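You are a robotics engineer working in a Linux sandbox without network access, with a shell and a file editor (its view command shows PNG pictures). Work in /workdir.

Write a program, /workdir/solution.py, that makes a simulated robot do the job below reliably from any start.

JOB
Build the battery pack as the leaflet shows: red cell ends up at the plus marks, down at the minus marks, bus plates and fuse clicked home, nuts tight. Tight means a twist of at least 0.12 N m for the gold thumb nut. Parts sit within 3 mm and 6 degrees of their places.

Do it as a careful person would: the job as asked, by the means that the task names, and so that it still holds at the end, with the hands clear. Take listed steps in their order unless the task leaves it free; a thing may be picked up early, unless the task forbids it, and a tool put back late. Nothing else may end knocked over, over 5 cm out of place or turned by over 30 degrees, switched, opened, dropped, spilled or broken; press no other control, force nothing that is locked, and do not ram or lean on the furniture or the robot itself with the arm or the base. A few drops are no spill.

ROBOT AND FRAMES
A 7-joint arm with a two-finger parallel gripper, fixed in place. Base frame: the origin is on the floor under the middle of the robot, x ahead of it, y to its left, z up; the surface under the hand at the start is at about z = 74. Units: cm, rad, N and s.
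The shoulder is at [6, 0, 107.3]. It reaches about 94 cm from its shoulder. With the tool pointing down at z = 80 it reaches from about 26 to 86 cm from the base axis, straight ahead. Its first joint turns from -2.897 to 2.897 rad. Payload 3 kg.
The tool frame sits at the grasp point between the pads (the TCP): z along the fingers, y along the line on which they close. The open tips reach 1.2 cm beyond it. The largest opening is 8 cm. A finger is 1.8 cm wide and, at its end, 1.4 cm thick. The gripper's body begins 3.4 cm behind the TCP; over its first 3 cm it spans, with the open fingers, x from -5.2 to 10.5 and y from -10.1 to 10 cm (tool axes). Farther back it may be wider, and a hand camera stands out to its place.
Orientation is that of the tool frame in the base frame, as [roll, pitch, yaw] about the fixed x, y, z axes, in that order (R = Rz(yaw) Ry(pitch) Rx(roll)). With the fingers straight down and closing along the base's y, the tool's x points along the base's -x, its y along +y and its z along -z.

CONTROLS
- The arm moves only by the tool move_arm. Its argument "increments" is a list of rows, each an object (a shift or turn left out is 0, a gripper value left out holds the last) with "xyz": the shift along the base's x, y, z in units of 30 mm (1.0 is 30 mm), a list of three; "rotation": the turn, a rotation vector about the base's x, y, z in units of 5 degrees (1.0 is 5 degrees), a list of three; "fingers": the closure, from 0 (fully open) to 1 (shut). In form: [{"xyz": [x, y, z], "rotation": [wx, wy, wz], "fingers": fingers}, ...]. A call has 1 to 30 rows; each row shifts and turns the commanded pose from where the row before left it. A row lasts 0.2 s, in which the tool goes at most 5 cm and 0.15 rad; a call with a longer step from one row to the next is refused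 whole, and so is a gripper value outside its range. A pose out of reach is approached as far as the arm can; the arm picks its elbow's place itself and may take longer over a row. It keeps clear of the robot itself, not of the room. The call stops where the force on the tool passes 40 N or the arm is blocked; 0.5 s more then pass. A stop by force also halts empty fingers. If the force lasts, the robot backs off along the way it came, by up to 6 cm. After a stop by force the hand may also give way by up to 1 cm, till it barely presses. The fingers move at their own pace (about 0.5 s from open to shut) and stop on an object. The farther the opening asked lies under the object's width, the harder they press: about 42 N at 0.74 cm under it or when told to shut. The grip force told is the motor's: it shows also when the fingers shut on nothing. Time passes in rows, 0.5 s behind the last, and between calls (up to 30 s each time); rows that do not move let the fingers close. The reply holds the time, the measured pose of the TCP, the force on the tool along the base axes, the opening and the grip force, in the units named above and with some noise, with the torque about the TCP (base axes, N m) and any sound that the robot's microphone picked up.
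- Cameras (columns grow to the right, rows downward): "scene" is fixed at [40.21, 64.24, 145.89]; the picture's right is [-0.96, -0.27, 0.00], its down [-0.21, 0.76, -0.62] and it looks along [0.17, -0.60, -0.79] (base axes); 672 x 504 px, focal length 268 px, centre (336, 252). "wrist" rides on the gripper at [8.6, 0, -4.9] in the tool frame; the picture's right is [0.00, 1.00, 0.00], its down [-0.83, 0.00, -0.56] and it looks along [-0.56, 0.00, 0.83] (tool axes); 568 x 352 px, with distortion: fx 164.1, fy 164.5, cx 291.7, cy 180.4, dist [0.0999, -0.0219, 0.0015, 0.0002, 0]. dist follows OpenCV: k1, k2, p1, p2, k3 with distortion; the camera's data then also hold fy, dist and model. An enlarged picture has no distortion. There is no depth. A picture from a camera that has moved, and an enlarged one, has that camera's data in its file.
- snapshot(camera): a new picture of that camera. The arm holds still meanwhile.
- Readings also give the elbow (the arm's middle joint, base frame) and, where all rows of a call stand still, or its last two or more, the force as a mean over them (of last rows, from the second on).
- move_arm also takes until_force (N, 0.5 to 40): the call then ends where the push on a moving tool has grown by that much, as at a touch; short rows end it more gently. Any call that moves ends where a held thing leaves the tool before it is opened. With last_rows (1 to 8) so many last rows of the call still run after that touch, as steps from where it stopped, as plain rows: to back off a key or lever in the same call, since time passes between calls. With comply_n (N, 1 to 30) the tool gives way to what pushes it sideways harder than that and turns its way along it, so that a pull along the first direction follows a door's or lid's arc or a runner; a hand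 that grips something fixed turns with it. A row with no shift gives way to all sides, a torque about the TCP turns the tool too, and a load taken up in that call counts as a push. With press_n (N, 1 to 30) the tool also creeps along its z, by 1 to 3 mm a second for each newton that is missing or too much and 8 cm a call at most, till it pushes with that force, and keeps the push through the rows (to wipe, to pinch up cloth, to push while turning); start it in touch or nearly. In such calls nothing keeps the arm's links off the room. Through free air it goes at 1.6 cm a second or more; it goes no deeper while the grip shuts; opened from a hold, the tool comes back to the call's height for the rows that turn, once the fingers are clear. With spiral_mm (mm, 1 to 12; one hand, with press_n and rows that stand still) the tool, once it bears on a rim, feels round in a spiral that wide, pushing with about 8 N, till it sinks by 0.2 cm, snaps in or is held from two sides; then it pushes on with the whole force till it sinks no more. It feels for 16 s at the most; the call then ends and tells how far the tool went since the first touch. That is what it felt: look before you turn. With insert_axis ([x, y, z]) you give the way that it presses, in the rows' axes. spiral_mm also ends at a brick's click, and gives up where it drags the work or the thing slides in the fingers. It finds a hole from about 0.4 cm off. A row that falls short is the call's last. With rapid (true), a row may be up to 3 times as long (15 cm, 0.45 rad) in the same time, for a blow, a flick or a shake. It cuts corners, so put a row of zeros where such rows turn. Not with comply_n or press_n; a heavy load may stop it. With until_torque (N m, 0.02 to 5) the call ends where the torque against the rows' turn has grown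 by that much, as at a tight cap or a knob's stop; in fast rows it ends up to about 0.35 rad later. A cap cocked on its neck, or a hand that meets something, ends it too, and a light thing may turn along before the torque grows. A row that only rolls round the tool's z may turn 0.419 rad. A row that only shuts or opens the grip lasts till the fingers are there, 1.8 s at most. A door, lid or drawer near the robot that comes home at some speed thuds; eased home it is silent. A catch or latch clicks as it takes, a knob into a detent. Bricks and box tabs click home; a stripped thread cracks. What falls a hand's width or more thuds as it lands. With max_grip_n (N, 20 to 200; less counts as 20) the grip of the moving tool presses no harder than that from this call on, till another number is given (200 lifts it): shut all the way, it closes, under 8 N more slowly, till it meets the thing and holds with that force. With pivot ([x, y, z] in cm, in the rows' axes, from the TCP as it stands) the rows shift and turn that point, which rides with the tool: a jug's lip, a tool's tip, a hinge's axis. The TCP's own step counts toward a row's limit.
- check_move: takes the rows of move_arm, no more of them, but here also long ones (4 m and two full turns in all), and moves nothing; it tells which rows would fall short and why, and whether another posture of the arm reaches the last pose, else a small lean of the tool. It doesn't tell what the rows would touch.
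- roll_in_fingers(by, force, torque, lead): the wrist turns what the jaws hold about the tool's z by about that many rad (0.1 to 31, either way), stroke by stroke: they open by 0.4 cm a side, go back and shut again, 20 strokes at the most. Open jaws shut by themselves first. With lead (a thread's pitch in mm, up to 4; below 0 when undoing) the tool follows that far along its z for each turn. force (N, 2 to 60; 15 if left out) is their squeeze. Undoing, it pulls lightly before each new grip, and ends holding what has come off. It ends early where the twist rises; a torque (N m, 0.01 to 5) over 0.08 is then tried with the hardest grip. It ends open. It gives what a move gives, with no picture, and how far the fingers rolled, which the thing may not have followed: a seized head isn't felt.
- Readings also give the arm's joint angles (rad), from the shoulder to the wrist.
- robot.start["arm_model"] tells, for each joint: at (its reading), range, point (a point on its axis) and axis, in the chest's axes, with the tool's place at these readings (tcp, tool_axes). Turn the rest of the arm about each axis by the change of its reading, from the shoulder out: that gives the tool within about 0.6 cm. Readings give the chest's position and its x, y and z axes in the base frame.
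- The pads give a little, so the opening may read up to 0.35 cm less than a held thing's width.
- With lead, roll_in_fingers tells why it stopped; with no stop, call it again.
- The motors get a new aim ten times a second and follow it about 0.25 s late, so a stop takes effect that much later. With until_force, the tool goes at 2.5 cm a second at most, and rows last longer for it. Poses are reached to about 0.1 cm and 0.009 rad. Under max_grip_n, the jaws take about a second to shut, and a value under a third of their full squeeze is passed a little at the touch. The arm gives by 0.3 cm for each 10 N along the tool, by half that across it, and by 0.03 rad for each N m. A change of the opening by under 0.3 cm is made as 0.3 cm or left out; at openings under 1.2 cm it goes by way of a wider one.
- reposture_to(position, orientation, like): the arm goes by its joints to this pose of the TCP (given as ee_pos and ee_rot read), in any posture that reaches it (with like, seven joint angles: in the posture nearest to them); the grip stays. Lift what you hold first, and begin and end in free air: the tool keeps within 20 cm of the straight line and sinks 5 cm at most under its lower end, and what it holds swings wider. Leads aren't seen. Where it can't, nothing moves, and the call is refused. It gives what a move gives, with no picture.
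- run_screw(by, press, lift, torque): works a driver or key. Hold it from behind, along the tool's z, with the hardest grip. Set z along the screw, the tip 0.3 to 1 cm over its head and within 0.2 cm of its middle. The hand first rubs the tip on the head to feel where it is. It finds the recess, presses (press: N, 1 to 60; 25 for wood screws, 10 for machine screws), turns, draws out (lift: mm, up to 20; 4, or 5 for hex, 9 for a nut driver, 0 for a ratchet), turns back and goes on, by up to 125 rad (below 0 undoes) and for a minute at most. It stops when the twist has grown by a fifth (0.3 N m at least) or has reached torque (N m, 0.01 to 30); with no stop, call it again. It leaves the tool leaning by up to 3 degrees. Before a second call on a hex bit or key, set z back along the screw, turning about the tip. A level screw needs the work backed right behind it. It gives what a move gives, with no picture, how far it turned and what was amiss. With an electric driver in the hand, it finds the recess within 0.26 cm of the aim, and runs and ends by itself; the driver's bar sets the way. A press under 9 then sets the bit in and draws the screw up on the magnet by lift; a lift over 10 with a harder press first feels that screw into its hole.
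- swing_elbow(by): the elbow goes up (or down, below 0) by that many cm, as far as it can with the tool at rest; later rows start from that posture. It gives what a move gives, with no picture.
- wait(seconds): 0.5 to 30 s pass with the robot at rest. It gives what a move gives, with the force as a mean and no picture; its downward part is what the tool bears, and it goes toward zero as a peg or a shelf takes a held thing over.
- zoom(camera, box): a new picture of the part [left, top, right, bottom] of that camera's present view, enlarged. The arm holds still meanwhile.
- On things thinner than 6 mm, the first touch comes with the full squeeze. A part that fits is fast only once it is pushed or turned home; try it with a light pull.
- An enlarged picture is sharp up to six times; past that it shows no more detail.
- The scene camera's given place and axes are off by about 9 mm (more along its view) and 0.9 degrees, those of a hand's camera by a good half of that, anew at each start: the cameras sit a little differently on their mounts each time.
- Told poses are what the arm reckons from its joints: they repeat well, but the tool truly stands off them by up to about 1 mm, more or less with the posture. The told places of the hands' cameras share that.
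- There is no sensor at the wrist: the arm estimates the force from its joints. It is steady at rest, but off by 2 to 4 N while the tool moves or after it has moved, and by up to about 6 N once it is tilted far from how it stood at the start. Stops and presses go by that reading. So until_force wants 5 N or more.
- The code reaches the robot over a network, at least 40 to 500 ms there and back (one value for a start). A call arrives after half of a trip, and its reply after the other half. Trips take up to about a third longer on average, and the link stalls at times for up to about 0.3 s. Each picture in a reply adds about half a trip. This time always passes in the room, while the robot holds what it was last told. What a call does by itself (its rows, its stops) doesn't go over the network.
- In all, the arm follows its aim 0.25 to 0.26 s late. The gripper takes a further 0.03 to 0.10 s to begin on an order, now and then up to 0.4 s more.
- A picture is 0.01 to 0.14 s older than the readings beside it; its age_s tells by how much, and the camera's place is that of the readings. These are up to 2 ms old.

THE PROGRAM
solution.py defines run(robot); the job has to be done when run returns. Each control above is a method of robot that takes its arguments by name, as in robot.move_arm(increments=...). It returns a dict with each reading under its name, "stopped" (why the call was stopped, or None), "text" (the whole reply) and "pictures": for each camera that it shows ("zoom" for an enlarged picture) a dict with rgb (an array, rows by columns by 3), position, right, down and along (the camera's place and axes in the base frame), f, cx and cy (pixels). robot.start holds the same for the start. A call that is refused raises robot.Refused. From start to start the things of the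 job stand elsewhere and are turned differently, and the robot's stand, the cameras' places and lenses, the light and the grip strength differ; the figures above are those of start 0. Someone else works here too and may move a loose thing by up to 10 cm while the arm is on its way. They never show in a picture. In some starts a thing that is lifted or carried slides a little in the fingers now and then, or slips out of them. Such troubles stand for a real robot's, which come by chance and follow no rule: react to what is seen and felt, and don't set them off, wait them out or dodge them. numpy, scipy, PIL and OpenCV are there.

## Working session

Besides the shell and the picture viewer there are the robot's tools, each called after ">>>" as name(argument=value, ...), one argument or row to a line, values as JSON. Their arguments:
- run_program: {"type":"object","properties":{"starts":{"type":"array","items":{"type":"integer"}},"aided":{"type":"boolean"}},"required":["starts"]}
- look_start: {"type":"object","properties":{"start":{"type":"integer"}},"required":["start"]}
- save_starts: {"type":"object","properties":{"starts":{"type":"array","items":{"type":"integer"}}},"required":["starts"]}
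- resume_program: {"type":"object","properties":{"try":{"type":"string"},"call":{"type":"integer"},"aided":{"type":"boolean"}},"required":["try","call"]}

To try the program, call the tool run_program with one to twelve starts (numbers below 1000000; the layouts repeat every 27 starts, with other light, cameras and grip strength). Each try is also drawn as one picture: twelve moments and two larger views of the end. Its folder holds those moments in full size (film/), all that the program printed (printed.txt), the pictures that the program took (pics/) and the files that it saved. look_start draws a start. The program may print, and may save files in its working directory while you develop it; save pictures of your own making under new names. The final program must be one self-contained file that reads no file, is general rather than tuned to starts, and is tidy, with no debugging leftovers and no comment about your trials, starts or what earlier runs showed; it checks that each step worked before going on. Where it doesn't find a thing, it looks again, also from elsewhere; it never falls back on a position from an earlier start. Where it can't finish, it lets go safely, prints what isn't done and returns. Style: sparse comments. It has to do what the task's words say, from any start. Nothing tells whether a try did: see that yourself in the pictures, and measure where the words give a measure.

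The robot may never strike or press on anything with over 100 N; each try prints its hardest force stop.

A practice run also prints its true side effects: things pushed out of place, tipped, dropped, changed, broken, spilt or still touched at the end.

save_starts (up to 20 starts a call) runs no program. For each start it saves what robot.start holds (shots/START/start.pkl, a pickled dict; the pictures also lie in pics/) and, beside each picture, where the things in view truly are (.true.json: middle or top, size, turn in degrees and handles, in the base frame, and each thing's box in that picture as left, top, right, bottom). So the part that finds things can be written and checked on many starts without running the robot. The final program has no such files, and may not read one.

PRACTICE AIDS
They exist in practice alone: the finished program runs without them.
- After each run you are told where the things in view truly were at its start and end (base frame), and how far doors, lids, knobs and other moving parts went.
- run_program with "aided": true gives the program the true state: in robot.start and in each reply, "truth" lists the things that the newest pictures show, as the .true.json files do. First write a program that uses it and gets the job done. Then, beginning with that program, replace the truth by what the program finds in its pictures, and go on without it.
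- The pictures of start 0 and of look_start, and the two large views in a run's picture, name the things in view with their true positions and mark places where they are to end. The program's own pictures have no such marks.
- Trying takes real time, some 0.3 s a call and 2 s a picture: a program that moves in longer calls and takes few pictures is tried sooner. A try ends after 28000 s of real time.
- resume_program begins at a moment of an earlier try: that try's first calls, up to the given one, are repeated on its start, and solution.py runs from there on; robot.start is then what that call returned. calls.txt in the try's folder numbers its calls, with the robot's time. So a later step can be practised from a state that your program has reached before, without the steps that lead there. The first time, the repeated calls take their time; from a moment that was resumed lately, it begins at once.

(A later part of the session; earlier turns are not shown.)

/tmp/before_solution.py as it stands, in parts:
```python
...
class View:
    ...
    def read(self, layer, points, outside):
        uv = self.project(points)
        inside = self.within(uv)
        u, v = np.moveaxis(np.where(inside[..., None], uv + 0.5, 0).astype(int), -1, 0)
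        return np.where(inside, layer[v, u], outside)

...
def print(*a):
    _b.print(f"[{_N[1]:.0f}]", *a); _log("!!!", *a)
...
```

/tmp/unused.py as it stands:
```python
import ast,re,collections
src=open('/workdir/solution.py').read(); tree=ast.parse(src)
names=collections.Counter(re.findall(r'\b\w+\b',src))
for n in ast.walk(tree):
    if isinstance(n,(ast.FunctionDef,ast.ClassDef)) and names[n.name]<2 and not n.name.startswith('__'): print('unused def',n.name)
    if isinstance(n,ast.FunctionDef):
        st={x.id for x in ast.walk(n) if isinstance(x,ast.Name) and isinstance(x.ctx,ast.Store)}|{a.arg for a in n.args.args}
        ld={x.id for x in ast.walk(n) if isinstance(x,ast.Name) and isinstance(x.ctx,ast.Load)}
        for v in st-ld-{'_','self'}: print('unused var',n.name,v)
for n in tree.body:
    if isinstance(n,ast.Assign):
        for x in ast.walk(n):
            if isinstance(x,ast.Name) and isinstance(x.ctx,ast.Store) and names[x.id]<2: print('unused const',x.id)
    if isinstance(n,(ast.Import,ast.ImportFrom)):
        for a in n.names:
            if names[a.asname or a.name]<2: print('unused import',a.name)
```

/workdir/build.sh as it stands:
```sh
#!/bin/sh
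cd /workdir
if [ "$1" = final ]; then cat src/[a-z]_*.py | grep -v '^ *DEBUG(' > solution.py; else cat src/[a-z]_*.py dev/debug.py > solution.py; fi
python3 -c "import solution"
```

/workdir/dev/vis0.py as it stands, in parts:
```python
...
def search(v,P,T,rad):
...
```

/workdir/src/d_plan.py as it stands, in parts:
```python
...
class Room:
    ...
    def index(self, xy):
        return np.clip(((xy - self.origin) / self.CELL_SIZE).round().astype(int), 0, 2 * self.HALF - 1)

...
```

```bash
cd /workdir; python3 - <<'E'
import glob,re
for f in sorted(glob.glob('runs/048*/log.txt')):
    s=open(f).read()
    if 'slot 14' not in s: continue
    s=s[s.index('slot 14'):]
    out=[]
    for l in s.split('\n'):
        m=re.search(r'\] plan .* w ([\d.]+) .*-> .* turn (-?\d+) lean (-?\d+)',l)
        if m: out.append(f"w{m[1]} L{m[3]}")
        m=re.search(r'\] (in|blocked|pressed home|pressed|pushed|open) (-?[\d.]+.*)',l)
        if m: out.append(f"{m[1]} {m[2]}")
        m=re.search(r'\] part d\d+ (\[.*\]) sup ([\d.]+) tilt ([\d.]+)',l)
        if m: out.append(f"P{eval(m[1])[2]}/{m[2]}/t{m[3]}")
        if 'thud' in l: out.append('THUD')
        if 'snap' in l: out.append('snap '+l.split("['")[0].split('] ',1)[1])
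        if l.startswith('!!! fuse'): out.append(l[10:34])
    print(f.split('/')[1].replace('_start',' '),' | '.join(out)[-230:])
E
grep -c forearm runs/048*/log.txt | grep -v ":0"; grep -B14 -A6 "left the fingers" runs/048_start219/log.txt | cut -c1-200
```

```text
048 212 w2.86 L-0 | the fuse is no longer wh | w2.86 L-60 | in 0.62 | snap z 86.66 w 2.81 F [-0.8, -1.1, 9.7]  | pushed 0.06 [-1.7, -1.7, 5.1] | open 86.64 [-1.2, -1.4, 0.8] | P0.22/1.00/t2.7
048 213 w2.86 L-10 | open 75.56 [1.5, 0.4, 0.7] | w2.86 L-43 | blocked 1.25 | in 0.48 | snap z 86.63 w 2.85 F [-1.2, -1.1, 11.2]  | pushed 0.05 [-0.5, 0.2, 5.0] | open 86.52 [0.1, 0.4, 2.5] | P0.15/0.95/t8.6
048 214 w2.86 L-0 | open 75.25 [1.4, 1.3, -0.9] | w2.86 L-38 | blocked 1.25 | in 0.51 | snap z 86.16 w 2.82 F [-1.2, 0.1, 11.6]  | pushed 0.03 [-0.1, 1.9, 5.0] | open 86.16 [1.3, 2.8, 0.5] | P0.1/1.00/t2.3
048 215 w2.86 L-37 | in 0.7 | snap z 86.64 w 2.78 F [1.9, -0.4, 11.2]  | pushed 0.05 [3.4, -0.7, 6.2] | open 86.63 [1.5, -2.0, 2.3] | P0.13/1.00/t1.7
048 216 w2.86 L-10 | open 75.46 [-0.8, -0.3, -1.4] | w2.86 L61 | blocked 1.46 | in 0.72 | snap z 86.5 w 2.84 F [-2.9, -1.6, 9.6]  | pushed 0.3 [-2.1, -1.5, 3.9] | open 86.47 [-1.7, -1.8, 3.2] | P0.2/0.86/t4.4
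048 217 w2.86 L-60 | blocked 1.22 | in 0.43 | snap z 86.54 w 2.83 F [-1.3, -5.4, 11.0]  | pushed 0.05 [-3.7, -5.2, 3.9] | open 86.54 [-1.7, -2.1, 0.3] | P0.14/0.98/t3.6
048 218 w2.86 L61 | blocked 1.51 | in 0.77 | snap z 86.58 w 2.84 F [-1.1, -1.1, 9.8]  | pushed 0.37 [-0.2, -1.1, 3.8] | open 86.47 [0.2, -0.8, 0.8] | P0.23/1.00/t3.6
048 220 w2.86 L-0 | open 75.34 [-2.0, 0.6, -0.6] | w2.86 L-43 | blocked 1.26 | in 0.53 | snap z 86.63 w 2.84 F [-0.2, 2.0, 7.4]  | pushed 0.03 [0.0, 2.6, 4.4] | open 86.62 [-0.2, 3.2, -2.7] | P0.13/0.96/t1.1
048 221 w2.86 L-0 | open 75.35 [-1.7, 0.6, 1.9] | w2.86 L-43 | blocked 1.22 | in 0.48 | snap z 86.65 w 2.84 F [-3.3, -1.2, 11.2]  | pushed 0.02 [-2.5, 0.2, 5.0] | open 86.54 [-2.0, 1.3, 2.1] | P0.08/0.96/t3.0
048 222 w2.86 L-0 | open 75.49 [-0.2, -0.7, 1.4] | w2.86 L-43 | blocked 1.17 | in 0.42 | snap z 86.6 w 2.83 F [-0.6, -0.9, 10.3]  | pushed -0.03 [-0.8, -0.3, 7.0] | open 86.57 [-1.2, -0.6, 1.7] | P0.1/0.89/t2.1
048 233 w2.86 L10 | open 75.42 [0.9, 2.4, 0.8] | w2.86 L-60 | blocked 1.24 | in 0.49 | snap z 86.57 w 2.81 F [-2.1, 4.1, 13.3]  | pushed 0.01 [-1.7, 4.1, 7.4] | open 86.57 [-0.6, 4.9, 0.8] | P0.17/0.89/t4.7
[320] plan cost 0.6/4.2 w 2.08 open 3.4 [34.8, 68.3, 81.0] turn 23 lean -0 -> [36.4, 48.1, 83.4] turn 32 lean -0
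[326] near d029 cell [34.79, 68.31, 77.92] yaw 0.0 tilt 180.0 d [0.0, 0.04, 0.0] sup 0.80 col 1.00
[331] held d030 d [0.07, -0.02, -0.01] [-0.0, 1.2, 0.0] sup 0.84
[336] held d031 d [-0.0, -0.0, -0.01] [-0.0, -0.0, 0.0] sup 0.87
[348] in 1.82
[349] open 83.42 [-1.3, -2.0, 0.4]
[356] pack d [0.05, -0.01, 0.0] 0.0 sup 0.92
[356] part d032 [0.01, 0.02, -0.0] sup 0.82 tilt 179.7 True
[356] slot 6 red-down cell at (3.75, 1.25) [0.6, 0.3, 0.4, 2.1, -0.2, 0.8, 0.3] t 356.2
[363] relook d033 cell [24.6, 64.88, 77.92] yaw -1.5 tilt 180.0 d [-0.03, 0.06, 0.0] sup 0.86 col 0.79
[363] plan cost 0.0/3.7 w 2.08 open 3.4 [24.6, 64.9, 80.1] turn 16 lean -0 -> [41.7, 46.3, 82.5] turn 84 lean -0
[369] near d034 cell [24.6, 64.91, 77.92] yaw -1.5 tilt 180.0 d [-0.0, 0.03, 0.0] sup 0.82 col 1.00
[374] held d035 d [0.04, 0.01, -0.06] [0.0, 1.1, -0.0] sup 0.95
   [377] z 90.31 w 0.0 F [-1.0, -0.6, -0.3] ['stopped in row 7: the held thing left the tool; the commanded pose is now the measured one']
!!! red-down cell at (3.75, 1.25): the part left the fingers
   [380] z 91.26 w 7.99 F [-0.9, -0.9, 0.5] ['heard: thud, thud']
[383] pack d [-0.03, 0.02, 0.0] 0.02 sup 0.93
[383] part d036 [-0.14, -0.05, -0.0] sup 0.27 tilt 177.6 False
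[388] pack d [-0.01, -0.01, 0.0] 0.06 sup 0.92
[388] part d037 [0.01, -0.02, -0.0] sup 0.43 tilt 179.8 False
[394] pack d [-0.0, -0.03, 0.0] -0.12 sup 0.93
```

View /workdir/runs/048_start219/film.png

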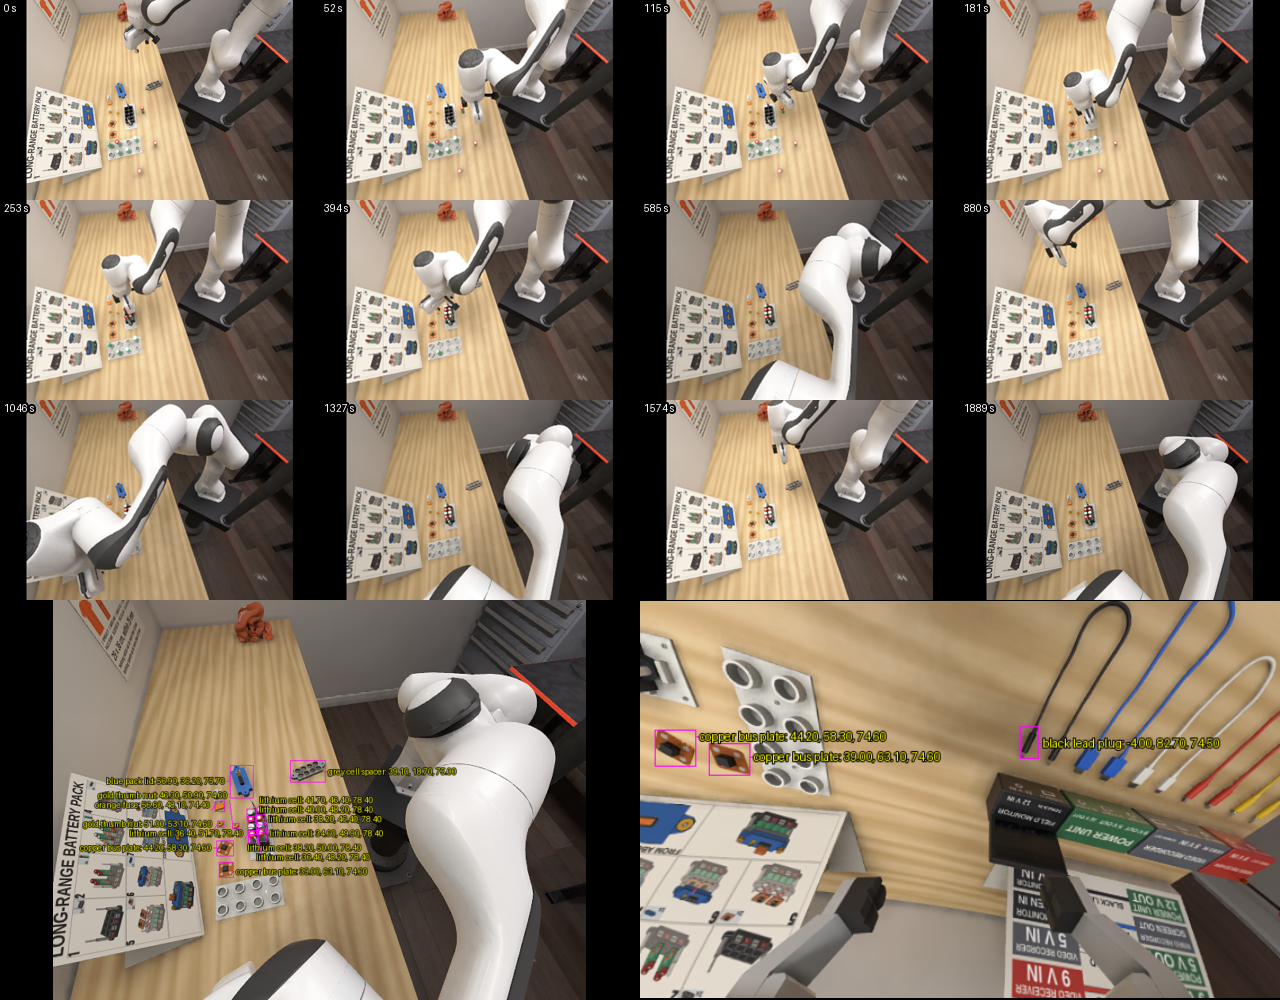

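```bash
cd /workdir && grep -B16 -A22 "it is not in its place" runs/048_start214/log.txt | cut -c1-210; echo; grep -B8 -A8 "turned too far" runs/048_start215/log.txt | cut -c1-210
```

```text
[274] slot 3 red-up cell at (1.25, -1.25) [0.9, 0.3, -0.0, 2.0, 0.0, 0.8, 0.1] t 273.8
[281] relook d017 cell [47.62, 79.12, 77.52] yaw 0.0 tilt 0.0 d [-0.04, 0.07, 0.0] sup 0.93 col 1.08
[281] plan cost 8.7/12.1 w 2.08 open 3.4 [47.6, 79.1, 80.9] turn 178 lean 47 -> [45.2, 46.2, 81.8] turn -5 lean 47
[294] near d018 cell [47.64, 79.07, 77.52] yaw 0.0 tilt 0.0 d [0.02, -0.05, 0.0] sup 0.82 col 0.00
[300] held d019 d [-0.15, -0.01, 0.06] [-0.0, 0.6, -0.0] sup 0.78
[311] held d020 d [-0.46, 0.05, 0.3] [0.0, -2.2, -0.0] sup 0.76
[314] held d021 d [-0.04, -0.0, 0.02] [0.0, -0.5, 0.0] sup 0.79
   [322] z 84.7 w 2.02 F [2.6, 1.6, 3.3] ['touch']
[322] in 2.28
[324] open 84.7 [2.7, 1.5, 2.7]
[331] pack d [-0.02, -0.0, 0.0] -0.02 sup 0.83
[331] part d022 [-0.11, -0.17, -0.01] sup 0.51 tilt 3.9 False
[337] pack d [0.03, 0.0, 0.0] -0.04 sup 0.82
[337] part d023 [-0.12, -0.18, -0.02] sup 0.57 tilt 6.0 False
[344] pack d [-0.01, 0.0, 0.0] -0.01 sup 0.85
[344] part d024 [-0.27, -0.12, -0.05] sup 0.46 tilt 9.9 False
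!!! red-up cell at (1.25, -1.25): it is not in its place
[351] pack d [-0.01, -0.01, 0.0] 0.05 sup 0.84
[351] part d025 [-0.12, -0.19, -0.01] sup 0.52 tilt 4.0 False
[356] pack d [0.03, 0.02, 0.0] -0.03 sup 0.82
[356] part d026 [-0.14, -0.21, -0.02] sup 0.52 tilt 6.3 False
[363] pack d [-0.04, -0.04, 0.0] -0.01 sup 0.83
[363] part d027 [-0.23, -0.09, -0.05] sup 0.46 tilt 9.4 False
[410] survey d028 holder [45.14, 47.95, 74.02] yaw -45.3 tilt 0.0 mount [-0.29, 0.77, -0.69] ['jig', 'tray', 'fuse stand', 'leaflet'] ['cell[31.6, 58.0, 77.9]t180', 'cell[41.8, 68.2, 77.9]t180', 'cell[31.6, 64.
[447] relook d029 cell [45.49, 46.45, 81.55] yaw -0.2 tilt 10.4 d [0.27, -0.06, 0.0] sup 0.35 col 0.59
!!! red-up cell at (1.25, -1.25): the cell is no longer where it was seen
[519] survey d030 holder [45.14, 47.95, 74.02] yaw -45.3 tilt 0.0 mount [-0.29, 0.77, -0.69] ['jig', 'tray', 'fuse stand', 'leaflet'] ['cell[31.6, 64.8, 77.9]t180', 'cell[35.0, 68.2, 77.9]t180', 'cell[41.8, 68.
[556] relook d031 cell [45.37, 46.57, 81.17] yaw -0.8 tilt 14.1 d [-0.02, 0.06, 0.0] sup 0.95 col 0.00
[556] plan cost 0.6/1.5 w 2.08 open 3.4 [45.4, 46.6, 83.8] turn 10 lean 20 -> [44.5, 46.2, 80.9] turn -51 lean 6
[564] near d032 cell [45.39, 46.58, 81.17] yaw -0.8 tilt 14.1 d [0.02, 0.01, 0.0] sup 0.99 col 1.00
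[570] held d033 d [-0.01, 0.06, -0.03] [-0.0, -0.4, -0.0] sup 0.97
[576] held d034 d [0.01, -0.12, -0.05] [0.0, -0.4, 0.0] sup 0.94
   [588] z 81.0 w 2.05 F [2.1, 1.8, 1.8] ['touch']
[588] in 0.15
[589] open 81.0 [2.3, 1.8, 0.9]
[597] pack d [0.03, 0.05, 0.0] 0.15 sup 0.94
[597] part d035 [0.02, 0.02, -0.0] sup 0.98 tilt 0.4 True
[597] slot 4 red-down cell at (-1.25, 1.25) [0.7, 0.3, 0.2, 2.0, -0.1, 0.8, 0.2] t 597.1
[605] relook d036 cell [31.61, 58.12, 77.92] yaw 0.0 tilt 180.0 d [-0.01, 0.11, 0.0] sup 0.89 col 0.78

   [42] z 85.73 w 0.0 F [-0.2, -1.2, 1.5] ['touch']
[42] touch 0.04
[84] survey d001 holder [38.18, 55.19, 74.04] yaw -44.9 tilt 0.0 mount [-0.49, 0.66, -0.01] ['jig', 'leaflet', 'tray', 'fuse stand'] ['cell[29.3, 63.0, 77.5]t0', 'cell[22.6, 83.9, 77.5]t0', 'cell[24.5, 72.0, 78
[121] relook d002 fuse [55.87, 55.34, 74.48] yaw -116.2 tilt 90.0 d [-0.03, 0.08, 0.0] sup 0.90 col 1.30
[121] plan cost 4.6/9.4 w 2.86 open 3.2 [55.3, 54.1, 75.7] turn 16 lean -10 -> [27.9, 43.7, 75.7] turn 72 lean -10
[127] near d003 fuse [55.91, 55.39, 74.48] yaw -116.3 tilt 90.0 d [0.04, 0.05, 0.0] sup 0.46 col 1.00
[132] held d004 d [-0.45, -0.08, 1.22] [-0.0, 28.3, -0.0] sup 0.90
[140] held d005 d [-0.27, -0.09, 0.27] [-0.0, 0.4, -0.0] sup 0.93
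!!! the fuse has turned too far in the fingers
   [150] z 75.79 w 2.78 F [2.3, -1.6, 1.5] ['touch']
   [ reposture [1.037, -0.297, 0.031, 2.37, 0.01, 1.072, -0.007] lowest elbow 118.2
[201] survey d006 holder [38.18, 55.19, 74.04] yaw -44.9 tilt 0.0 mount [-0.49, 0.66, -0.01] ['jig', 'tray', 'fuse stand', 'leaflet'] ['cell[29.3, 63.0, 77.5]t0', 'cell[22.6, 83.9, 77.5]t0', 'cell[34.7, 75.3, 7
[238] relook d007 nut [60.64, 61.73, 74.04] yaw -1.6 tilt 0.0 d [0.0, 0.1, 0.0] sup 0.82 col 1.06
[238] plan cost 1.4/4.3 w 1.64 open 2.9 [60.6, 61.7, 75.6] turn 12 lean -20 -> [9.4, 57.7, 75.6] turn 110 lean -20
[244] near d008 nut [60.68, 61.87, 74.04] yaw -1.6 tilt 0.0 d [0.05, 0.14, 0.0] sup 0.85 col 1.00
[249] held d009 d [0.06, 0.05, -0.22] [0.2, 0.3, -0.1] sup 0.94
[259] held d010 d [0.04, -0.04, 0.11] [-0.0, -0.1, -0.0] sup 0.98
```

```bash
cd /workdir && ./build.sh final && awk 'length>120' solution.py | wc -l; python3 /tmp/unused.py; grep -c DEBUG solution.py; cp solution.py dev/final_v4.py; diff dev/final_v3.py solution.py
```

```text
0
0
297c297
<                  rests=[shift(0, 0.4, 0.44) @ spin(x=PI / 2)], fold=2)
---
>                  rests=[shift(0, 0.4, 0.44) @ spin(x=PI / 2), shift(-0.4, 0, 1.44) @ spin(y=PI / 2)], fold=2)
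825,826c825,826
< def posture(T):
<     """With the elbow up: the wrist's frame, its distance from the shoulder, its bend and its turn."""
---
> def posture(T, swung=False):
>     """With the elbow up, or swung aside: the wrist's frame, its distance from the shoulder, its bend and its turn."""
835c835,836
<         offset = unit(forearm - (forearm @ z) * z) * np.sign(forearm @ plain)
---
>         if not swung:
>             offset = unit(forearm - (forearm @ z) * z) * np.sign(forearm @ plain)
858c859,862
<     return np.vstack([place(T, BODY_SKIN), place(posture(T)[0], FOREARM_SKIN)])
---
>     # With the wrist nearly straight the arm may swing its elbow rather than roll the forearm.
>     W, _, bend, _ = posture(T)
>     wrists = [W, posture(T, swung=True)[0]] if bend < 0.5 else [W]
>     return np.vstack([place(T, BODY_SKIN), *(place(W, FOREARM_SKIN) for W in wrists)])
967a972,973
>     if shape is FUSE and abs(T[2, 0]) > 0.8:
>         return [(place(T, (0, 0, z)), axis, 0.86, foot + up, up) for z in (1.35, 1.7) for up in (0.2, 0.6)]
1057a1064
> GIVE = 0.023                            # how far the arm gives for each newton
1188a1196,1204
>     def push_in(self, z):
>         """Presses down in small steps till something clicks or the hand is at a height, then eases off."""
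>         clicks = self.clicks
>         for _ in range(9):
>             if self.clicks > clicks or self.T[2, 3] < z or self.state["force"][2] > 22:
>                 break
>             self.rise(-0.12)
>         self.rise(GIVE * max(self.state["force"][2], 1))
> 
1755a1772,1774
>         if slot.shape is FUSE:
>             # Let go half way in, it may spring out.
>             arm.push_in(seat + 0.1)
```

>>> run_program(
  starts=[223,224,225,226,227,228,229,230,231,232,234,235],
)

```text
start 223: the program ran to its end; ended at 1262 s after 665 calls; force stops 0; side effects: none; picture: runs/049_start223/film.png
truly, at the start (base frame, cm): lithium cell middle [42.6, 37.2, 77.5], turned 29.0 degrees; lithium cell middle [58.3, 28.7, 77.9], turned 90.0 degrees; lithium cell middle [58.3, 33.5, 77.9], turned 90.0 degrees; lithium cell middle [53.5, 28.7, 77.9], turned 90.0 degrees; lithium cell middle [66.3, 41.7, 77.5], turned 62.0 degrees; lithium cell middle [63.1, 28.7, 77.9], turned 90.0 degrees; lithium cell middle [63.1, 33.5, 77.9], turned 90.0 degrees; lithium cell middle [67.9, 28.7, 77.9], turned 90.0 degrees; grey cell spacer middle [40.6, 8.1, 75.0], turned -84.0 degrees; blue pack lid middle [61.6, -6.9, 75.7], turned -112.0 degrees; copper bus plate middle [67.8, 20.0, 74.6], turned -66.0 degrees; copper bus plate middle [67.0, 13.3, 74.6], turned -90.0 degrees; gold thumb nut middle [48.3, 6.7, 74.6], turned -52.0 degrees; gold thumb nut middle [73.6, 19.2, 74.6], turned -144.0 degrees; orange fuse middle [69.1, 4.7, 74.4], turned 125.0 degrees; cell holder middle [56.0, 12.0, 79.4], turned -90.0 degrees
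truly, at the end (base frame, cm): lithium cell middle [54.7, 10.7, 78.4], turned 16.0 degrees; lithium cell middle [54.7, 15.7, 78.4], turned 56.0 degrees; lithium cell middle [54.7, 8.2, 78.4], turned 105.0 degrees; lithium cell middle [54.7, 13.2, 78.4], turned 75.0 degrees; grey cell spacer middle [55.9, 11.9, 81.6], turned -90.0 degrees; blue pack lid middle [55.9, 11.9, 83.5], turned -90.0 degrees; gold thumb nut middle [55.9, 18.2, 84.1], turned -69.0 degrees; gold thumb nut middle [55.9, 5.8, 84.1], turned -139.0 degrees; orange fuse middle [55.9, 12.9, 85.3], turned -90.0 degrees; cell holder middle [55.9, 12.0, 79.4], turned -90.0 degrees; battery pack leaflet middle [86.9, 15.2, 87.3], turned -90.0 degrees
lid: the part left the fingers
The pack is built.

start 224: the program ran to its end; ended at 1357 s after 715 calls; force stops 0; side effects: none; picture: runs/049_start224/film.png
truly, at the start (base frame, cm): lithium cell middle [62.3, 26.3, 77.5], turned -49.0 degrees; lithium cell middle [73.6, 17.0, 75.4], turned -152.0 degrees; lithium cell middle [73.3, 28.5, 77.9], turned 90.0 degrees; lithium cell middle [68.5, 23.7, 77.9], turned 90.0 degrees; lithium cell middle [83.7, 36.5, 77.5], turned 93.0 degrees; lithium cell middle [77.5, 17.2, 75.0], turned 0.0 degrees; lithium cell middle [78.1, 28.5, 77.9], turned 90.0 degrees; lithium cell middle [82.9, 23.7, 77.9], turned 90.0 degrees; grey cell spacer middle [64.6, -18.0, 75.0], turned -64.0 degrees; blue pack lid middle [76.0, -14.5, 75.7], turned -96.0 degrees; copper bus plate middle [84.1, 14.4, 74.6], turned -60.0 degrees; copper bus plate middle [87.1, 2.1, 74.6], turned -96.0 degrees; gold thumb nut middle [80.4, 2.7, 74.6], turned -59.0 degrees; gold thumb nut middle [87.3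, -3.6, 74.6], turned 118.0 degrees; orange fuse middle [84.3, -16.6, 74.4], turned -9.0 degrees; black lead plug middle [65.6, 61.3, 74.5], turned -90.0 degrees
truly, at the end (base frame, cm): lithium cell middle [69.8, 5.7, 78.4], turned -102.0 degrees; lithium cell middle [69.8, 10.7, 78.4], turned 11.0 degrees; lithium cell middle [69.8, 3.2, 78.4], turned 30.0 degrees; lithium cell middle [69.8, 8.2, 78.4], turned 115.0 degrees; grey cell spacer middle [71.0, 7.0, 81.6], turned 90.0 degrees; blue pack lid middle [71.0, 7.0, 83.5], turned -90.0 degrees; gold thumb nut middle [71.1, 13.2, 84.1], turned 141.0 degrees; gold thumb nut middle [71.0, 0.8, 84.1], turned 108.0 degrees; orange fuse middle [71.0, 7.9, 85.3], turned 90.0 degrees; cell holder middle [71.0, 7.0, 79.4], turned -91.0 degrees; battery pack leaflet middle [103.8, 6.6, 87.3], turned -84.0 degrees
The pack is built.

start 225: the program ran to its end; ended at 1424 s after 660 calls; force stops 0; side effects: none; picture: runs/049_start225/film.png
truly, at the start (base frame, cm): lithium cell middle [19.6, 55.2, 77.5], turned -96.0 degrees; lithium cell middle [29.4, 60.5, 75.3], turned -104.0 degrees; lithium cell middle [21.1, 68.4, 77.9], turned 135.0 degrees; lithium cell middle [21.1, 61.7, 77.9], turned 135.0 degrees; lithium cell middle [27.9, 75.2, 77.9], turned 135.0 degrees; lithium cell middle [27.9, 68.4, 77.9], turned 135.0 degrees; lithium cell middle [24.5, 71.8, 77.9], turned 135.0 degrees; lithium cell middle [31.3, 71.8, 77.9], turned 135.0 degrees; grey cell spacer middle [55.1, 37.3, 75.0], turned 143.0 degrees; blue pack lid middle [32.2, 38.1, 75.7], turned 180.0 degrees; copper bus plate middle [38.0, 66.8, 74.6], turned -77.0 degrees; copper bus plate middle [42.3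, 60.6, 74.6], turned -146.0 degrees; gold thumb nut middle [48.4, 45.0, 74.6], turned -74.0 degrees; gold thumb nut middle [51.6, 59.1, 74.6], turned -8.0 degrees; orange fuse middle [62.8, 45.3, 74.4], turned 45.0 degrees; cell holder middle [34.7, 51.6, 79.4], turned -45.0 degrees
truly, at the end (base frame, cm): lithium cell middle [34.7, 49.8, 78.4], turned -56.0 degrees; lithium cell middle [31.1, 53.3, 78.4], turned 12.0 degrees; lithium cell middle [36.4, 48.0, 78.4], turned 136.0 degrees; lithium cell middle [32.9, 51.6, 78.4], turned 120.0 degrees; grey cell spacer middle [34.6, 51.5, 81.6], turned 135.0 degrees; blue pack lid middle [34.6, 51.5, 83.5], turned -45.0 degrees; gold thumb nut middle [30.3, 56.0, 84.1], turned 156.0 degrees; gold thumb nut middle [39.0, 47.2, 84.1], turned -11.0 degrees; orange fuse middle [33.9, 52.3, 85.3], turned -45.0 degrees; cell holder middle [34.7, 51.6, 79.4], turned -45.0 degrees; battery pack leaflet middle [62.4, 70.4, 87.3], turned -54.0 degrees
The pack is built.

start 226: the program ran to its end; ended at 1270 s after 626 calls; force stops 0; side effects: none; picture: runs/049_start226/film.png
truly, at the start (base frame, cm): lithium cell middle [21.3, 61.1, 77.5], turned 36.0 degrees; lithium cell middle [35.1, 61.5, 77.9], turned 135.0 degrees; lithium cell middle [31.7, 64.9, 77.9], turned 135.0 degrees; lithium cell middle [31.7, 58.1, 77.9], turned 135.0 degrees; lithium cell middle [27.4, 70.2, 77.5], turned -15.0 degrees; lithium cell middle [38.5, 64.9, 77.9], turned 135.0 degrees; lithium cell middle [35.1, 68.3, 77.9], turned 135.0 degrees; lithium cell middle [41.9, 68.3, 77.9], turned 135.0 degrees; grey cell spacer middle [50.7, 24.7, 75.0], turned -48.0 degrees; blue pack lid middle [60.7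, 32.9, 75.7], turned 102.0 degrees; copper bus plate middle [44.8, 62.0, 74.6], turned 129.0 degrees; copper bus plate middle [50.1, 57.1, 74.6], turned 40.0 degrees; gold thumb nut middle [56.4, 46.1, 74.6], turned 15.0 degrees; gold thumb nut middle [63.5, 43.7, 74.6], turned 131.0 degrees; orange fuse middle [68.5, 42.1, 74.6], turned -94.0 degrees; cell holder middle [45.3, 48.1, 79.4], turned -45.0 degrees
truly, at the end (base frame, cm): lithium cell middle [45.3, 46.2, 78.4], turned -60.0 degrees; lithium cell middle [41.8, 49.8, 78.4], turned 102.0 degrees; lithium cell middle [47.0, 44.5, 78.4], turned 168.0 degrees; lithium cell middle [43.5, 48.0, 78.4], turned 121.0 degrees; grey cell spacer middle [45.3, 48.0, 81.6], turned -46.0 degrees; blue pack lid middle [45.3, 48.0, 83.5], turned -46.0 degrees; gold thumb nut middle [40.9, 52.5, 84.1], turned -143.0 degrees; gold thumb nut middle [49.6, 43.6, 84.1], turned 129.0 degrees; orange fuse middle [44.6, 48.7, 85.3], turned -46.0 degrees; cell holder middle [45.3, 48.0, 79.4], turned -45.0 degrees; battery pack leaflet middle [70.3, 67.8, 87.3], turned -41.0 degrees
spacer: the spacer is no longer where it was seen
The pack is built.

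start 227: the program ran to its end; ended at 1362 s after 578 calls; force stops 0; side effects: none; picture: runs/049_start227/film.png
truly, at the start (base frame, cm): lithium cell middle [38.2, 39.8, 77.5], turned 146.0 degrees; lithium cell middle [58.3, 33.7, 77.9], turned 90.0 degrees; lithium cell middle [58.3, 38.5, 77.9], turned 90.0 degrees; lithium cell middle [53.5, 33.7, 77.9], turned 90.0 degrees; lithium cell middle [57.9, 47.7, 77.5], turned 104.0 degrees; lithium cell middle [63.1, 33.7, 77.9], turned 90.0 degrees; lithium cell middle [63.1, 38.5, 77.9], turned 90.0 degrees; lithium cell middle [67.9, 33.7, 77.9], turned 90.0 degrees; grey cell spacer middle [43.3, 6.8, 75.0], turned 71.0 degrees; blue pack lid middle [63.9, -8.3, 75.7], turned -82.0 degrees; copper bus plate middle [65.1, 26.8, 74.6], turned -120.0 degrees; copper bus plate middle [65.9, 17.2, 74.6], turned -169.0 degrees; gold thumb nut middle [56.3, 2.0, 74.6], turned -77.0 degrees; gold thumb nut middle [70.2, 7.7, 74.6], turned -76.0 degrees; orange fuse middle [72.6, -0.6, 74.5], turned -156.0 degrees
truly, at the end (base frame, cm): lithium cell middle [54.7, 15.8, 78.4], turned 30.0 degrees; lithium cell middle [54.6, 20.8, 78.4], turned 57.0 degrees; lithium cell middle [54.7, 13.3, 78.4], turned 94.0 degrees; lithium cell middle [54.7, 18.4, 78.4], turned 87.0 degrees; grey cell spacer middle [55.9, 17.1, 81.6], turned 90.0 degrees; blue pack lid middle [55.9, 17.1, 83.5], turned -90.0 degrees; gold thumb nut middle [56.0, 10.9, 84.1], turned -99.0 degrees; gold thumb nut middle [55.9, 23.3, 84.1], turned -90.0 degrees; orange fuse middle [55.9, 18.2, 85.3], turned -90.0 degrees; cell holder middle [55.9, 17.1, 79.4], turned -90.0 degrees; battery pack leaflet middle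 [89.1, 11.3, 87.3], turned -83.0 degrees
The pack is built.

start 228: the program ran to its end; ended at 1176 s after 602 calls; force stops 0; side effects: none; picture: runs/049_start228/film.png
truly, at the start (base frame, cm): lithium cell middle [18.0, 74.9, 77.5], turned 73.0 degrees; lithium cell middle [24.5, 65.1, 77.9], turned 135.0 degrees; lithium cell middle [21.1, 68.4, 77.9], turned 135.0 degrees; lithium cell middle [21.1, 61.7, 77.9], turned 135.0 degrees; lithium cell middle [32.5, 77.8, 77.5], turned 175.0 degrees; lithium cell middle [27.9, 68.4, 77.9], turned 135.0 degrees; lithium cell middle [24.5, 71.8, 77.9], turned 135.0 degrees; lithium cell middle [31.3, 71.8, 77.9], turned 135.0 degrees; grey cell spacer middle [47.8, 31.3, 75.0], turned 127.0 degrees; blue pack lid middle [53.4, 44.6, 75.7], turned -47.0 degrees; copper bus plate middle [36.0, 66.9, 74.6], turned -31.0 degrees; copper bus plate middle [44.5, 62.4, 74.6], turned -51.0 degrees; gold thumb nut middle [34.1, 42.9, 74.6], turned -123.0 degrees; gold thumb nut middle [45.9, 44.0, 74.6], turned -40.0 degrees; orange fuse middle [49.5, 56.6, 74.4], turned 33.0 degrees; cell holder middle [34.6, 51.6, 79.4], turned -45.0 degrees
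truly, at the end (base frame, cm): lithium cell middle [34.7, 49.8, 78.4], turned 27.0 degrees; lithium cell middle [31.2, 53.4, 78.4], turned 11.0 degrees; lithium cell middle [36.4, 48.0, 78.4], turned 139.0 degrees; lithium cell middle [33.0, 51.6, 78.4], turned 119.0 degrees; grey cell spacer middle [34.7, 51.6, 81.6], turned 134.0 degrees; blue pack lid middle [34.7, 51.5, 83.5], turned -46.0 degrees; gold thumb nut middle [39.0, 47.1, 84.1], turned -92.0 degrees; gold thumb nut middle [30.4, 56.0, 84.1], turned -90.0 degrees; orange fuse middle [34.0, 52.3, 85.3], turned -46.0 degrees; cell holder middle [34.7, 51.6, 79.4], turned -46.0 degrees; battery pack leaflet middle [53.3, 79.4, 87.3], turned -37.0 degrees
The pack is built.

start 229: the program ran to its end; ended at 1461 s after 760 calls; force stops 0; side effects: none; picture: runs/049_start229/film.png
truly, at the start (base frame, cm): lithium cell middle [23.3, 57.5, 75.0], turned -45.0 degrees; lithium cell middle [35.1, 61.5, 77.9], turned 135.0 degrees; lithium cell middle [31.7, 64.9, 77.9], turned 135.0 degrees; lithium cell middle [31.7, 58.1, 77.9], turned 135.0 degrees; lithium cell middle [43.3, 77.7, 77.5], turned 76.0 degrees; lithium cell middle [38.5, 64.9, 77.9], turned 135.0 degrees; lithium cell middle [35.1, 68.3, 77.9], turned 135.0 degrees; lithium cell middle [41.9, 68.3, 77.9], turned 135.0 degrees; grey cell spacer middle [51.0, 27.1, 75.0], turned -7.0 degrees; blue pack lid middle [63.1, 38.6, 75.7], turned -41.0 degrees; copper bus plate middle [44.4, 61.2, 74.6], turned -166.0 degrees; copper bus plate middle [53.2, 58.2, 74.6], turned -143.0 degrees; gold thumb nut middle [55.7, 46.6, 74.6], turned -46.0 degrees; gold thumb nut middle [60.8, 53.3, 74.6], turned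 -140.0 degrees; orange fuse middle [62.9, 48.1, 74.4], turned -96.0 degrees
truly, at the end (base frame, cm): lithium cell middle [45.2, 46.3, 78.4], turned -115.0 degrees; lithium cell middle [41.7, 49.8, 78.4], turned 105.0 degrees; lithium cell middle [47.0, 44.5, 78.4], turned 154.0 degrees; lithium cell middle [43.4, 48.0, 78.4], turned 117.0 degrees; grey cell spacer middle [45.2, 48.0, 81.6], turned 135.0 degrees; blue pack lid middle [45.2, 48.0, 83.5], turned -45.0 degrees; gold thumb nut middle [40.8, 52.4, 84.1], turned 132.0 degrees; gold thumb nut middle [49.6, 43.7, 84.1], turned -167.0 degrees; orange fuse middle [44.5, 48.7, 85.3], turned -45.0 degrees; cell holder middle [45.2, 48.0, 79.4], turned -45.0 degrees; battery pack leaflet middle [72.8, 64.7, 87.3], turned -51.0 degrees
red-up cell at (-3.75, -1.25): the part left the fingers
bus plate 2: the bus plate is no longer where it was seen
The pack is built.

start 230: the program ran to its end; ended at 1120 s after 548 calls; force stops 0; side effects: none; picture: runs/049_start230/film.png
truly, at the start (base frame, cm): lithium cell middle [60.3, 45.2, 77.5], turned 71.0 degrees; lithium cell middle [58.3, 28.7, 77.9], turned 90.0 degrees; lithium cell middle [58.3, 33.5, 77.9], turned 90.0 degrees; lithium cell middle [53.5, 28.7, 77.9], turned 90.0 degrees; lithium cell middle [71.3, 44.7, 77.5], turned 49.0 degrees; lithium cell middle [63.1, 28.7, 77.9], turned 90.0 degrees; lithium cell middle [63.1, 33.5, 77.9], turned 90.0 degrees; lithium cell middle [67.9, 28.7, 77.9], turned 90.0 degrees; grey cell spacer middle [38.7, 11.2, 75.0], turned -89.0 degrees; blue pack lid middle [59.4, -8.8, 75.7], turned 74.0 degrees; copper bus plate middle [72.4, 22.1, 74.6], turned 33.0 degrees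; copper bus plate middle [65.7, 12.1, 74.6], turned -103.0 degrees; gold thumb nut middle [64.8, 18.7, 74.6], turned -28.0 degrees; gold thumb nut middle [74.3, 7.8, 74.6], turned -65.0 degrees; orange fuse middle [67.7, 5.4, 74.4], turned 107.0 degrees; black lead plug middle [50.6, 66.3, 74.5], turned -90.0 degrees
truly, at the end (base frame, cm): lithium cell middle [54.7, 10.7, 78.4], turned -29.0 degrees; lithium cell middle [54.7, 15.7, 78.4], turned 57.0 degrees; lithium cell middle [54.7, 8.2, 78.4], turned 107.0 degrees; lithium cell middle [54.7, 13.2, 78.4], turned 72.0 degrees; grey cell spacer middle [55.9, 11.9, 81.6], turned -90.0 degrees; blue pack lid middle [56.0, 12.0, 83.5], turned -90.0 degrees; gold thumb nut middle [55.9, 18.2, 84.1], turned 176.0 degrees; gold thumb nut middle [55.9, 5.8, 84.1], turned -78.0 degrees; orange fuse middle [56.0, 13.0, 85.3], turned -90.0 degrees; cell holder middle [55.9, 12.0, 79.4], turned -90.0 degrees; battery pack leaflet middle [89.1, 13.0, 87.3], turned -93.0 degrees
The pack is built.

start 231: the program ran to its end; ended at 1398 s after 716 calls; force stops 0; side effects: none; picture: runs/049_start231/film.png
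truly, at the start (base frame, cm): lithium cell middle [29.0, 48.5, 77.5], turned 124.0 degrees; lithium cell middle [31.5, 65.1, 77.9], turned 135.0 degrees; lithium cell middle [28.1, 68.4, 77.9], turned 135.0 degrees; lithium cell middle [28.1, 61.7, 77.9], turned 135.0 degrees; lithium cell middle [35.0, 78.0, 77.9], turned -141.0 degrees; lithium cell middle [34.9, 68.4, 77.9], turned 135.0 degrees; lithium cell middle [31.5, 71.8, 77.9], turned 135.0 degrees; lithium cell middle [38.3, 71.8, 77.9], turned 135.0 degrees; grey cell spacer middle [34.0, 38.6, 75.0], turned -24.0 degrees; blue pack lid middle [51.3, 26.7, 75.7], turned -51.0 degrees; copper bus plate middle [42.5, 63.6, 74.6], turned 142.0 degrees; copper bus plate middle [52.6, 65.2, 74.6], turned 1.0 degrees; gold thumb nut middle [53.3, 44.0, 74.6], turned -30.0 degrees; gold thumb nut middle [55.2, 48.2, 74.6], turned 90.0 degrees; orange fuse middle [65.7, 36.9, 74.4], turned 89.0 degrees; cell holder middle [41.7, 51.6, 79.4], turned -45.0 degrees
truly, at the end (base frame, cm): lithium cell middle [38.2, 53.4, 78.4], turned 11.0 degrees; lithium cell middle [41.7, 49.9, 78.4], turned -170.0 degrees; lithium cell middle [43.4, 48.1, 78.4], turned 145.0 degrees; lithium cell middle [39.9, 51.7, 78.4], turned 133.0 degrees; grey cell spacer middle [41.7, 51.7, 81.6], turned -46.0 degrees; blue pack lid middle [41.7, 51.7, 83.5], turned -46.0 degrees; gold thumb nut middle [46.1, 47.2, 84.1], turned 139.0 degrees; gold thumb nut middle [37.4, 56.0, 84.1], turned 104.0 degrees; orange fuse middle [41.0, 52.4, 85.3], turned 134.0 degrees; cell holder middle [41.7, 51.6, 79.4], turned -45.0 degrees; battery pack leaflet middle [65.3, 75.9, 87.3], turned -47.0 degrees
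spacer: the part left the fingers
lid: the lid is no longer where it was seen
fuse: the part left the fingers
The pack is built.

start 232: the program ran to its end; ended at 1146 s after 589 calls; force stops 0; side effects: none; picture: runs/049_start232/film.png
truly, at the start (base frame, cm): lithium cell middle [18.3, 54.6, 77.5], turned 152.0 degrees; lithium cell middle [31.5, 65.1, 77.9], turned 135.0 degrees; lithium cell middle [28.1, 68.4, 77.9], turned 135.0 degrees; lithium cell middle [28.1, 61.7, 77.9], turned 135.0 degrees; lithium cell middle [35.0, 80.5, 77.5], turned -142.0 degrees; lithium cell middle [34.9, 68.4, 77.9], turned 135.0 degrees; lithium cell middle [31.5, 71.8, 77.9], turned 135.0 degrees; lithium cell middle [38.3, 71.8, 77.9], turned 135.0 degrees; grey cell spacer middle [47.7, 23.2, 75.0], turned 94.0 degrees; blue pack lid middle [30.3, 39.5, 75.7], turned -21.0 degrees; copper bus plate middle [42.8, 60.0, 74.6], turned -59.0 degrees; copper bus plate middle [47.4, 65.8, 74.6], turned -72.0 degrees; gold thumb nut middle [47.5, 56.4, 74.6], turned -109.0 degrees; gold thumb nut middle [53.9, 59.1, 74.6], turned -75.0 degrees; orange fuse middle [60.1, 44.0, 74.4], turned 25.0 degrees; cell holder middle [41.7, 51.6, 79.4], turned -45.0 degrees
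truly, at the end (base frame, cm): lithium cell middle [41.8, 49.8, 78.4], turned 22.0 degrees; lithium cell middle [38.2, 53.4, 78.4], turned 15.0 degrees; lithium cell middle [43.5, 48.0, 78.4], turned 148.0 degrees; lithium cell middle [40.0, 51.6, 78.4], turned 137.0 degrees; grey cell spacer middle [41.8, 51.6, 81.6], turned 134.0 degrees; blue pack lid middle [41.8, 51.6, 83.5], turned -46.0 degrees; gold thumb nut middle [37.4, 56.0, 84.1], turned -147.0 degrees; gold thumb nut middle [46.1, 47.2, 84.1], turned -107.0 degrees; orange fuse middle [41.1, 52.3, 85.3], turned -46.0 degrees; cell holder middle [41.8, 51.6, 79.4], turned -46.0 degrees; battery pack leaflet middle [61.9, 75.4, 87.3], turned -47.0 degrees
nut 1: the nut is no longer where it was seen
The pack is built.

start 234: the program ran to its end; ended at 1292 s after 534 calls; force stops 0; side effects: none; picture: runs/049_start234/film.png
truly, at the start (base frame, cm): lithium cell middle [16.8, 62.4, 77.5], turned -107.0 degrees; lithium cell middle [31.5, 58.0, 77.9], turned 135.0 degrees; lithium cell middle [28.1, 61.4, 77.9], turned 135.0 degrees; lithium cell middle [28.1, 54.6, 77.9], turned 135.0 degrees; lithium cell middle [23.8, 70.6, 77.5], turned -136.0 degrees; lithium cell middle [51.3, 54.9, 77.5], turned 140.0 degrees; lithium cell middle [31.5, 64.8, 77.9], turned 135.0 degrees; lithium cell middle [38.3, 64.8, 77.9], turned 135.0 degrees; grey cell spacer middle [45.9, 19.1, 75.0], turned 2.0 degrees; blue pack lid middle [62.8, 32.8, 75.7], turned -48.0 degrees; copper bus plate middle [46.7, 61.1, 74.6], turned 138.0 degrees; copper bus plate middle [46.0, 49.9, 74.6], turned -114.0 degrees; gold thumb nut middle [54.5, 45.4, 74.6], turned -79.0 degrees;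 gold thumb nut middle [54.2, 52.1, 74.6], turned -19.0 degrees; orange fuse middle [63.8, 41.9, 75.9], turned -45.0 degrees; cell holder middle [41.7, 44.5, 79.4], turned -45.0 degrees
truly, at the end (base frame, cm): lithium cell middle [41.7, 42.8, 78.4], turned -179.0 degrees; lithium cell middle [38.1, 46.3, 78.4], turned 124.0 degrees; lithium cell middle [43.4, 41.0, 78.4], turned 157.0 degrees; lithium cell middle [39.9, 44.5, 78.4], turned 121.0 degrees; grey cell spacer middle [41.7, 44.5, 81.6], turned 135.0 degrees; blue pack lid middle [41.7, 44.5, 83.5], turned -45.0 degrees; gold thumb nut middle [46.0, 40.2, 84.1], turned -97.0 degrees; gold thumb nut middle [37.3, 48.9, 84.1], turned -42.0 degrees; orange fuse middle [40.9, 45.3, 85.3], turned -45.0 degrees; cell holder middle [41.6, 44.6, 79.4], turned -45.0 degrees; battery pack leaflet middle [59.7, 69.4, 87.3], turned -42.0 degrees
The pack is built.

start 235: the program ran to its end; ended at 1408 s after 661 calls; force stops 0; side effects: none; picture: runs/049_start235/film.png
truly, at the start (base frame, cm): lithium cell middle [43.5, 37.3, 77.5], turned 178.0 degrees; lithium cell middle [46.4, 28.4, 77.5], turned -114.0 degrees; lithium cell middle [58.3, 38.5, 77.9], turned 90.0 degrees; lithium cell middle [53.5, 33.7, 77.9], turned 90.0 degrees; lithium cell middle [67.9, 38.5, 77.9], turned 90.0 degrees; lithium cell middle [63.5, 27.0, 77.5], turned 81.0 degrees; lithium cell middle [63.1, 38.5, 77.9], turned 90.0 degrees; lithium cell middle [67.9, 33.7, 77.9], turned 90.0 degrees; grey cell spacer middle [47.9, 15.9, 75.0], turned -86.0 degrees; blue pack lid middle [45.8, 1.0, 75.7], turned -168.0 degrees; copper bus plate middle [69.8, 24.1, 74.6], turned 93.0 degrees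; copper bus plate middle [67.6, 17.0, 74.6], turned -110.0 degrees; gold thumb nut middle [61.4, 7.6, 74.6], turned -148.0 degrees; gold thumb nut middle [67.7, 11.0, 74.6], turned -61.0 degrees; orange fuse middle [59.7, -3.3, 74.4], turned -109.0 degrees; cell holder middle [56.0, 17.0, 79.4], turned -90.0 degrees
truly, at the end (base frame, cm): lithium cell middle [54.7, 15.7, 78.4], turned 102.0 degrees; lithium cell middle [54.8, 20.8, 78.4], turned 170.0 degrees; lithium cell middle [54.7, 13.2, 78.4], turned 101.0 degrees; lithium cell middle [54.7, 18.2, 78.4], turned 73.0 degrees; grey cell spacer middle [55.9, 17.0, 81.6], turned -91.0 degrees; blue pack lid middle [56.0, 17.0, 83.5], turned -91.0 degrees; gold thumb nut middle [56.1, 23.2, 84.1], turned 73.0 degrees; gold thumb nut middle [55.9, 10.8, 84.1], turned -74.0 degrees; orange fuse middle [56.0, 18.0, 85.3], turned -91.0 degrees; cell holder middle [56.0, 17.0, 79.4], turned -91.0 degrees; battery pack leaflet middle [88.2, 23.7, 87.3], turned -93.0 degrees
bus plate 2: the bus plate is no longer where it was seen
The pack is built.
```

```bash
cd /workdir && cmp solution.py dev/final_v4.py && echo same && python -c "import ast;ast.parse(open('solution.py').read());print('parses')" && wc -l solution.py && ls runs | tail -15 && ls runs/049_start231
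```

```text
same
parses
1951 solution.py
048_start221
048_start222
048_start233
049_start223
049_start224
049_start225
049_start226
049_start227
049_start228
049_start229
049_start230
049_start231
049_start232
049_start234
049_start235
calls.txt
film
film.png
pics
printed.txt
solution.py
```

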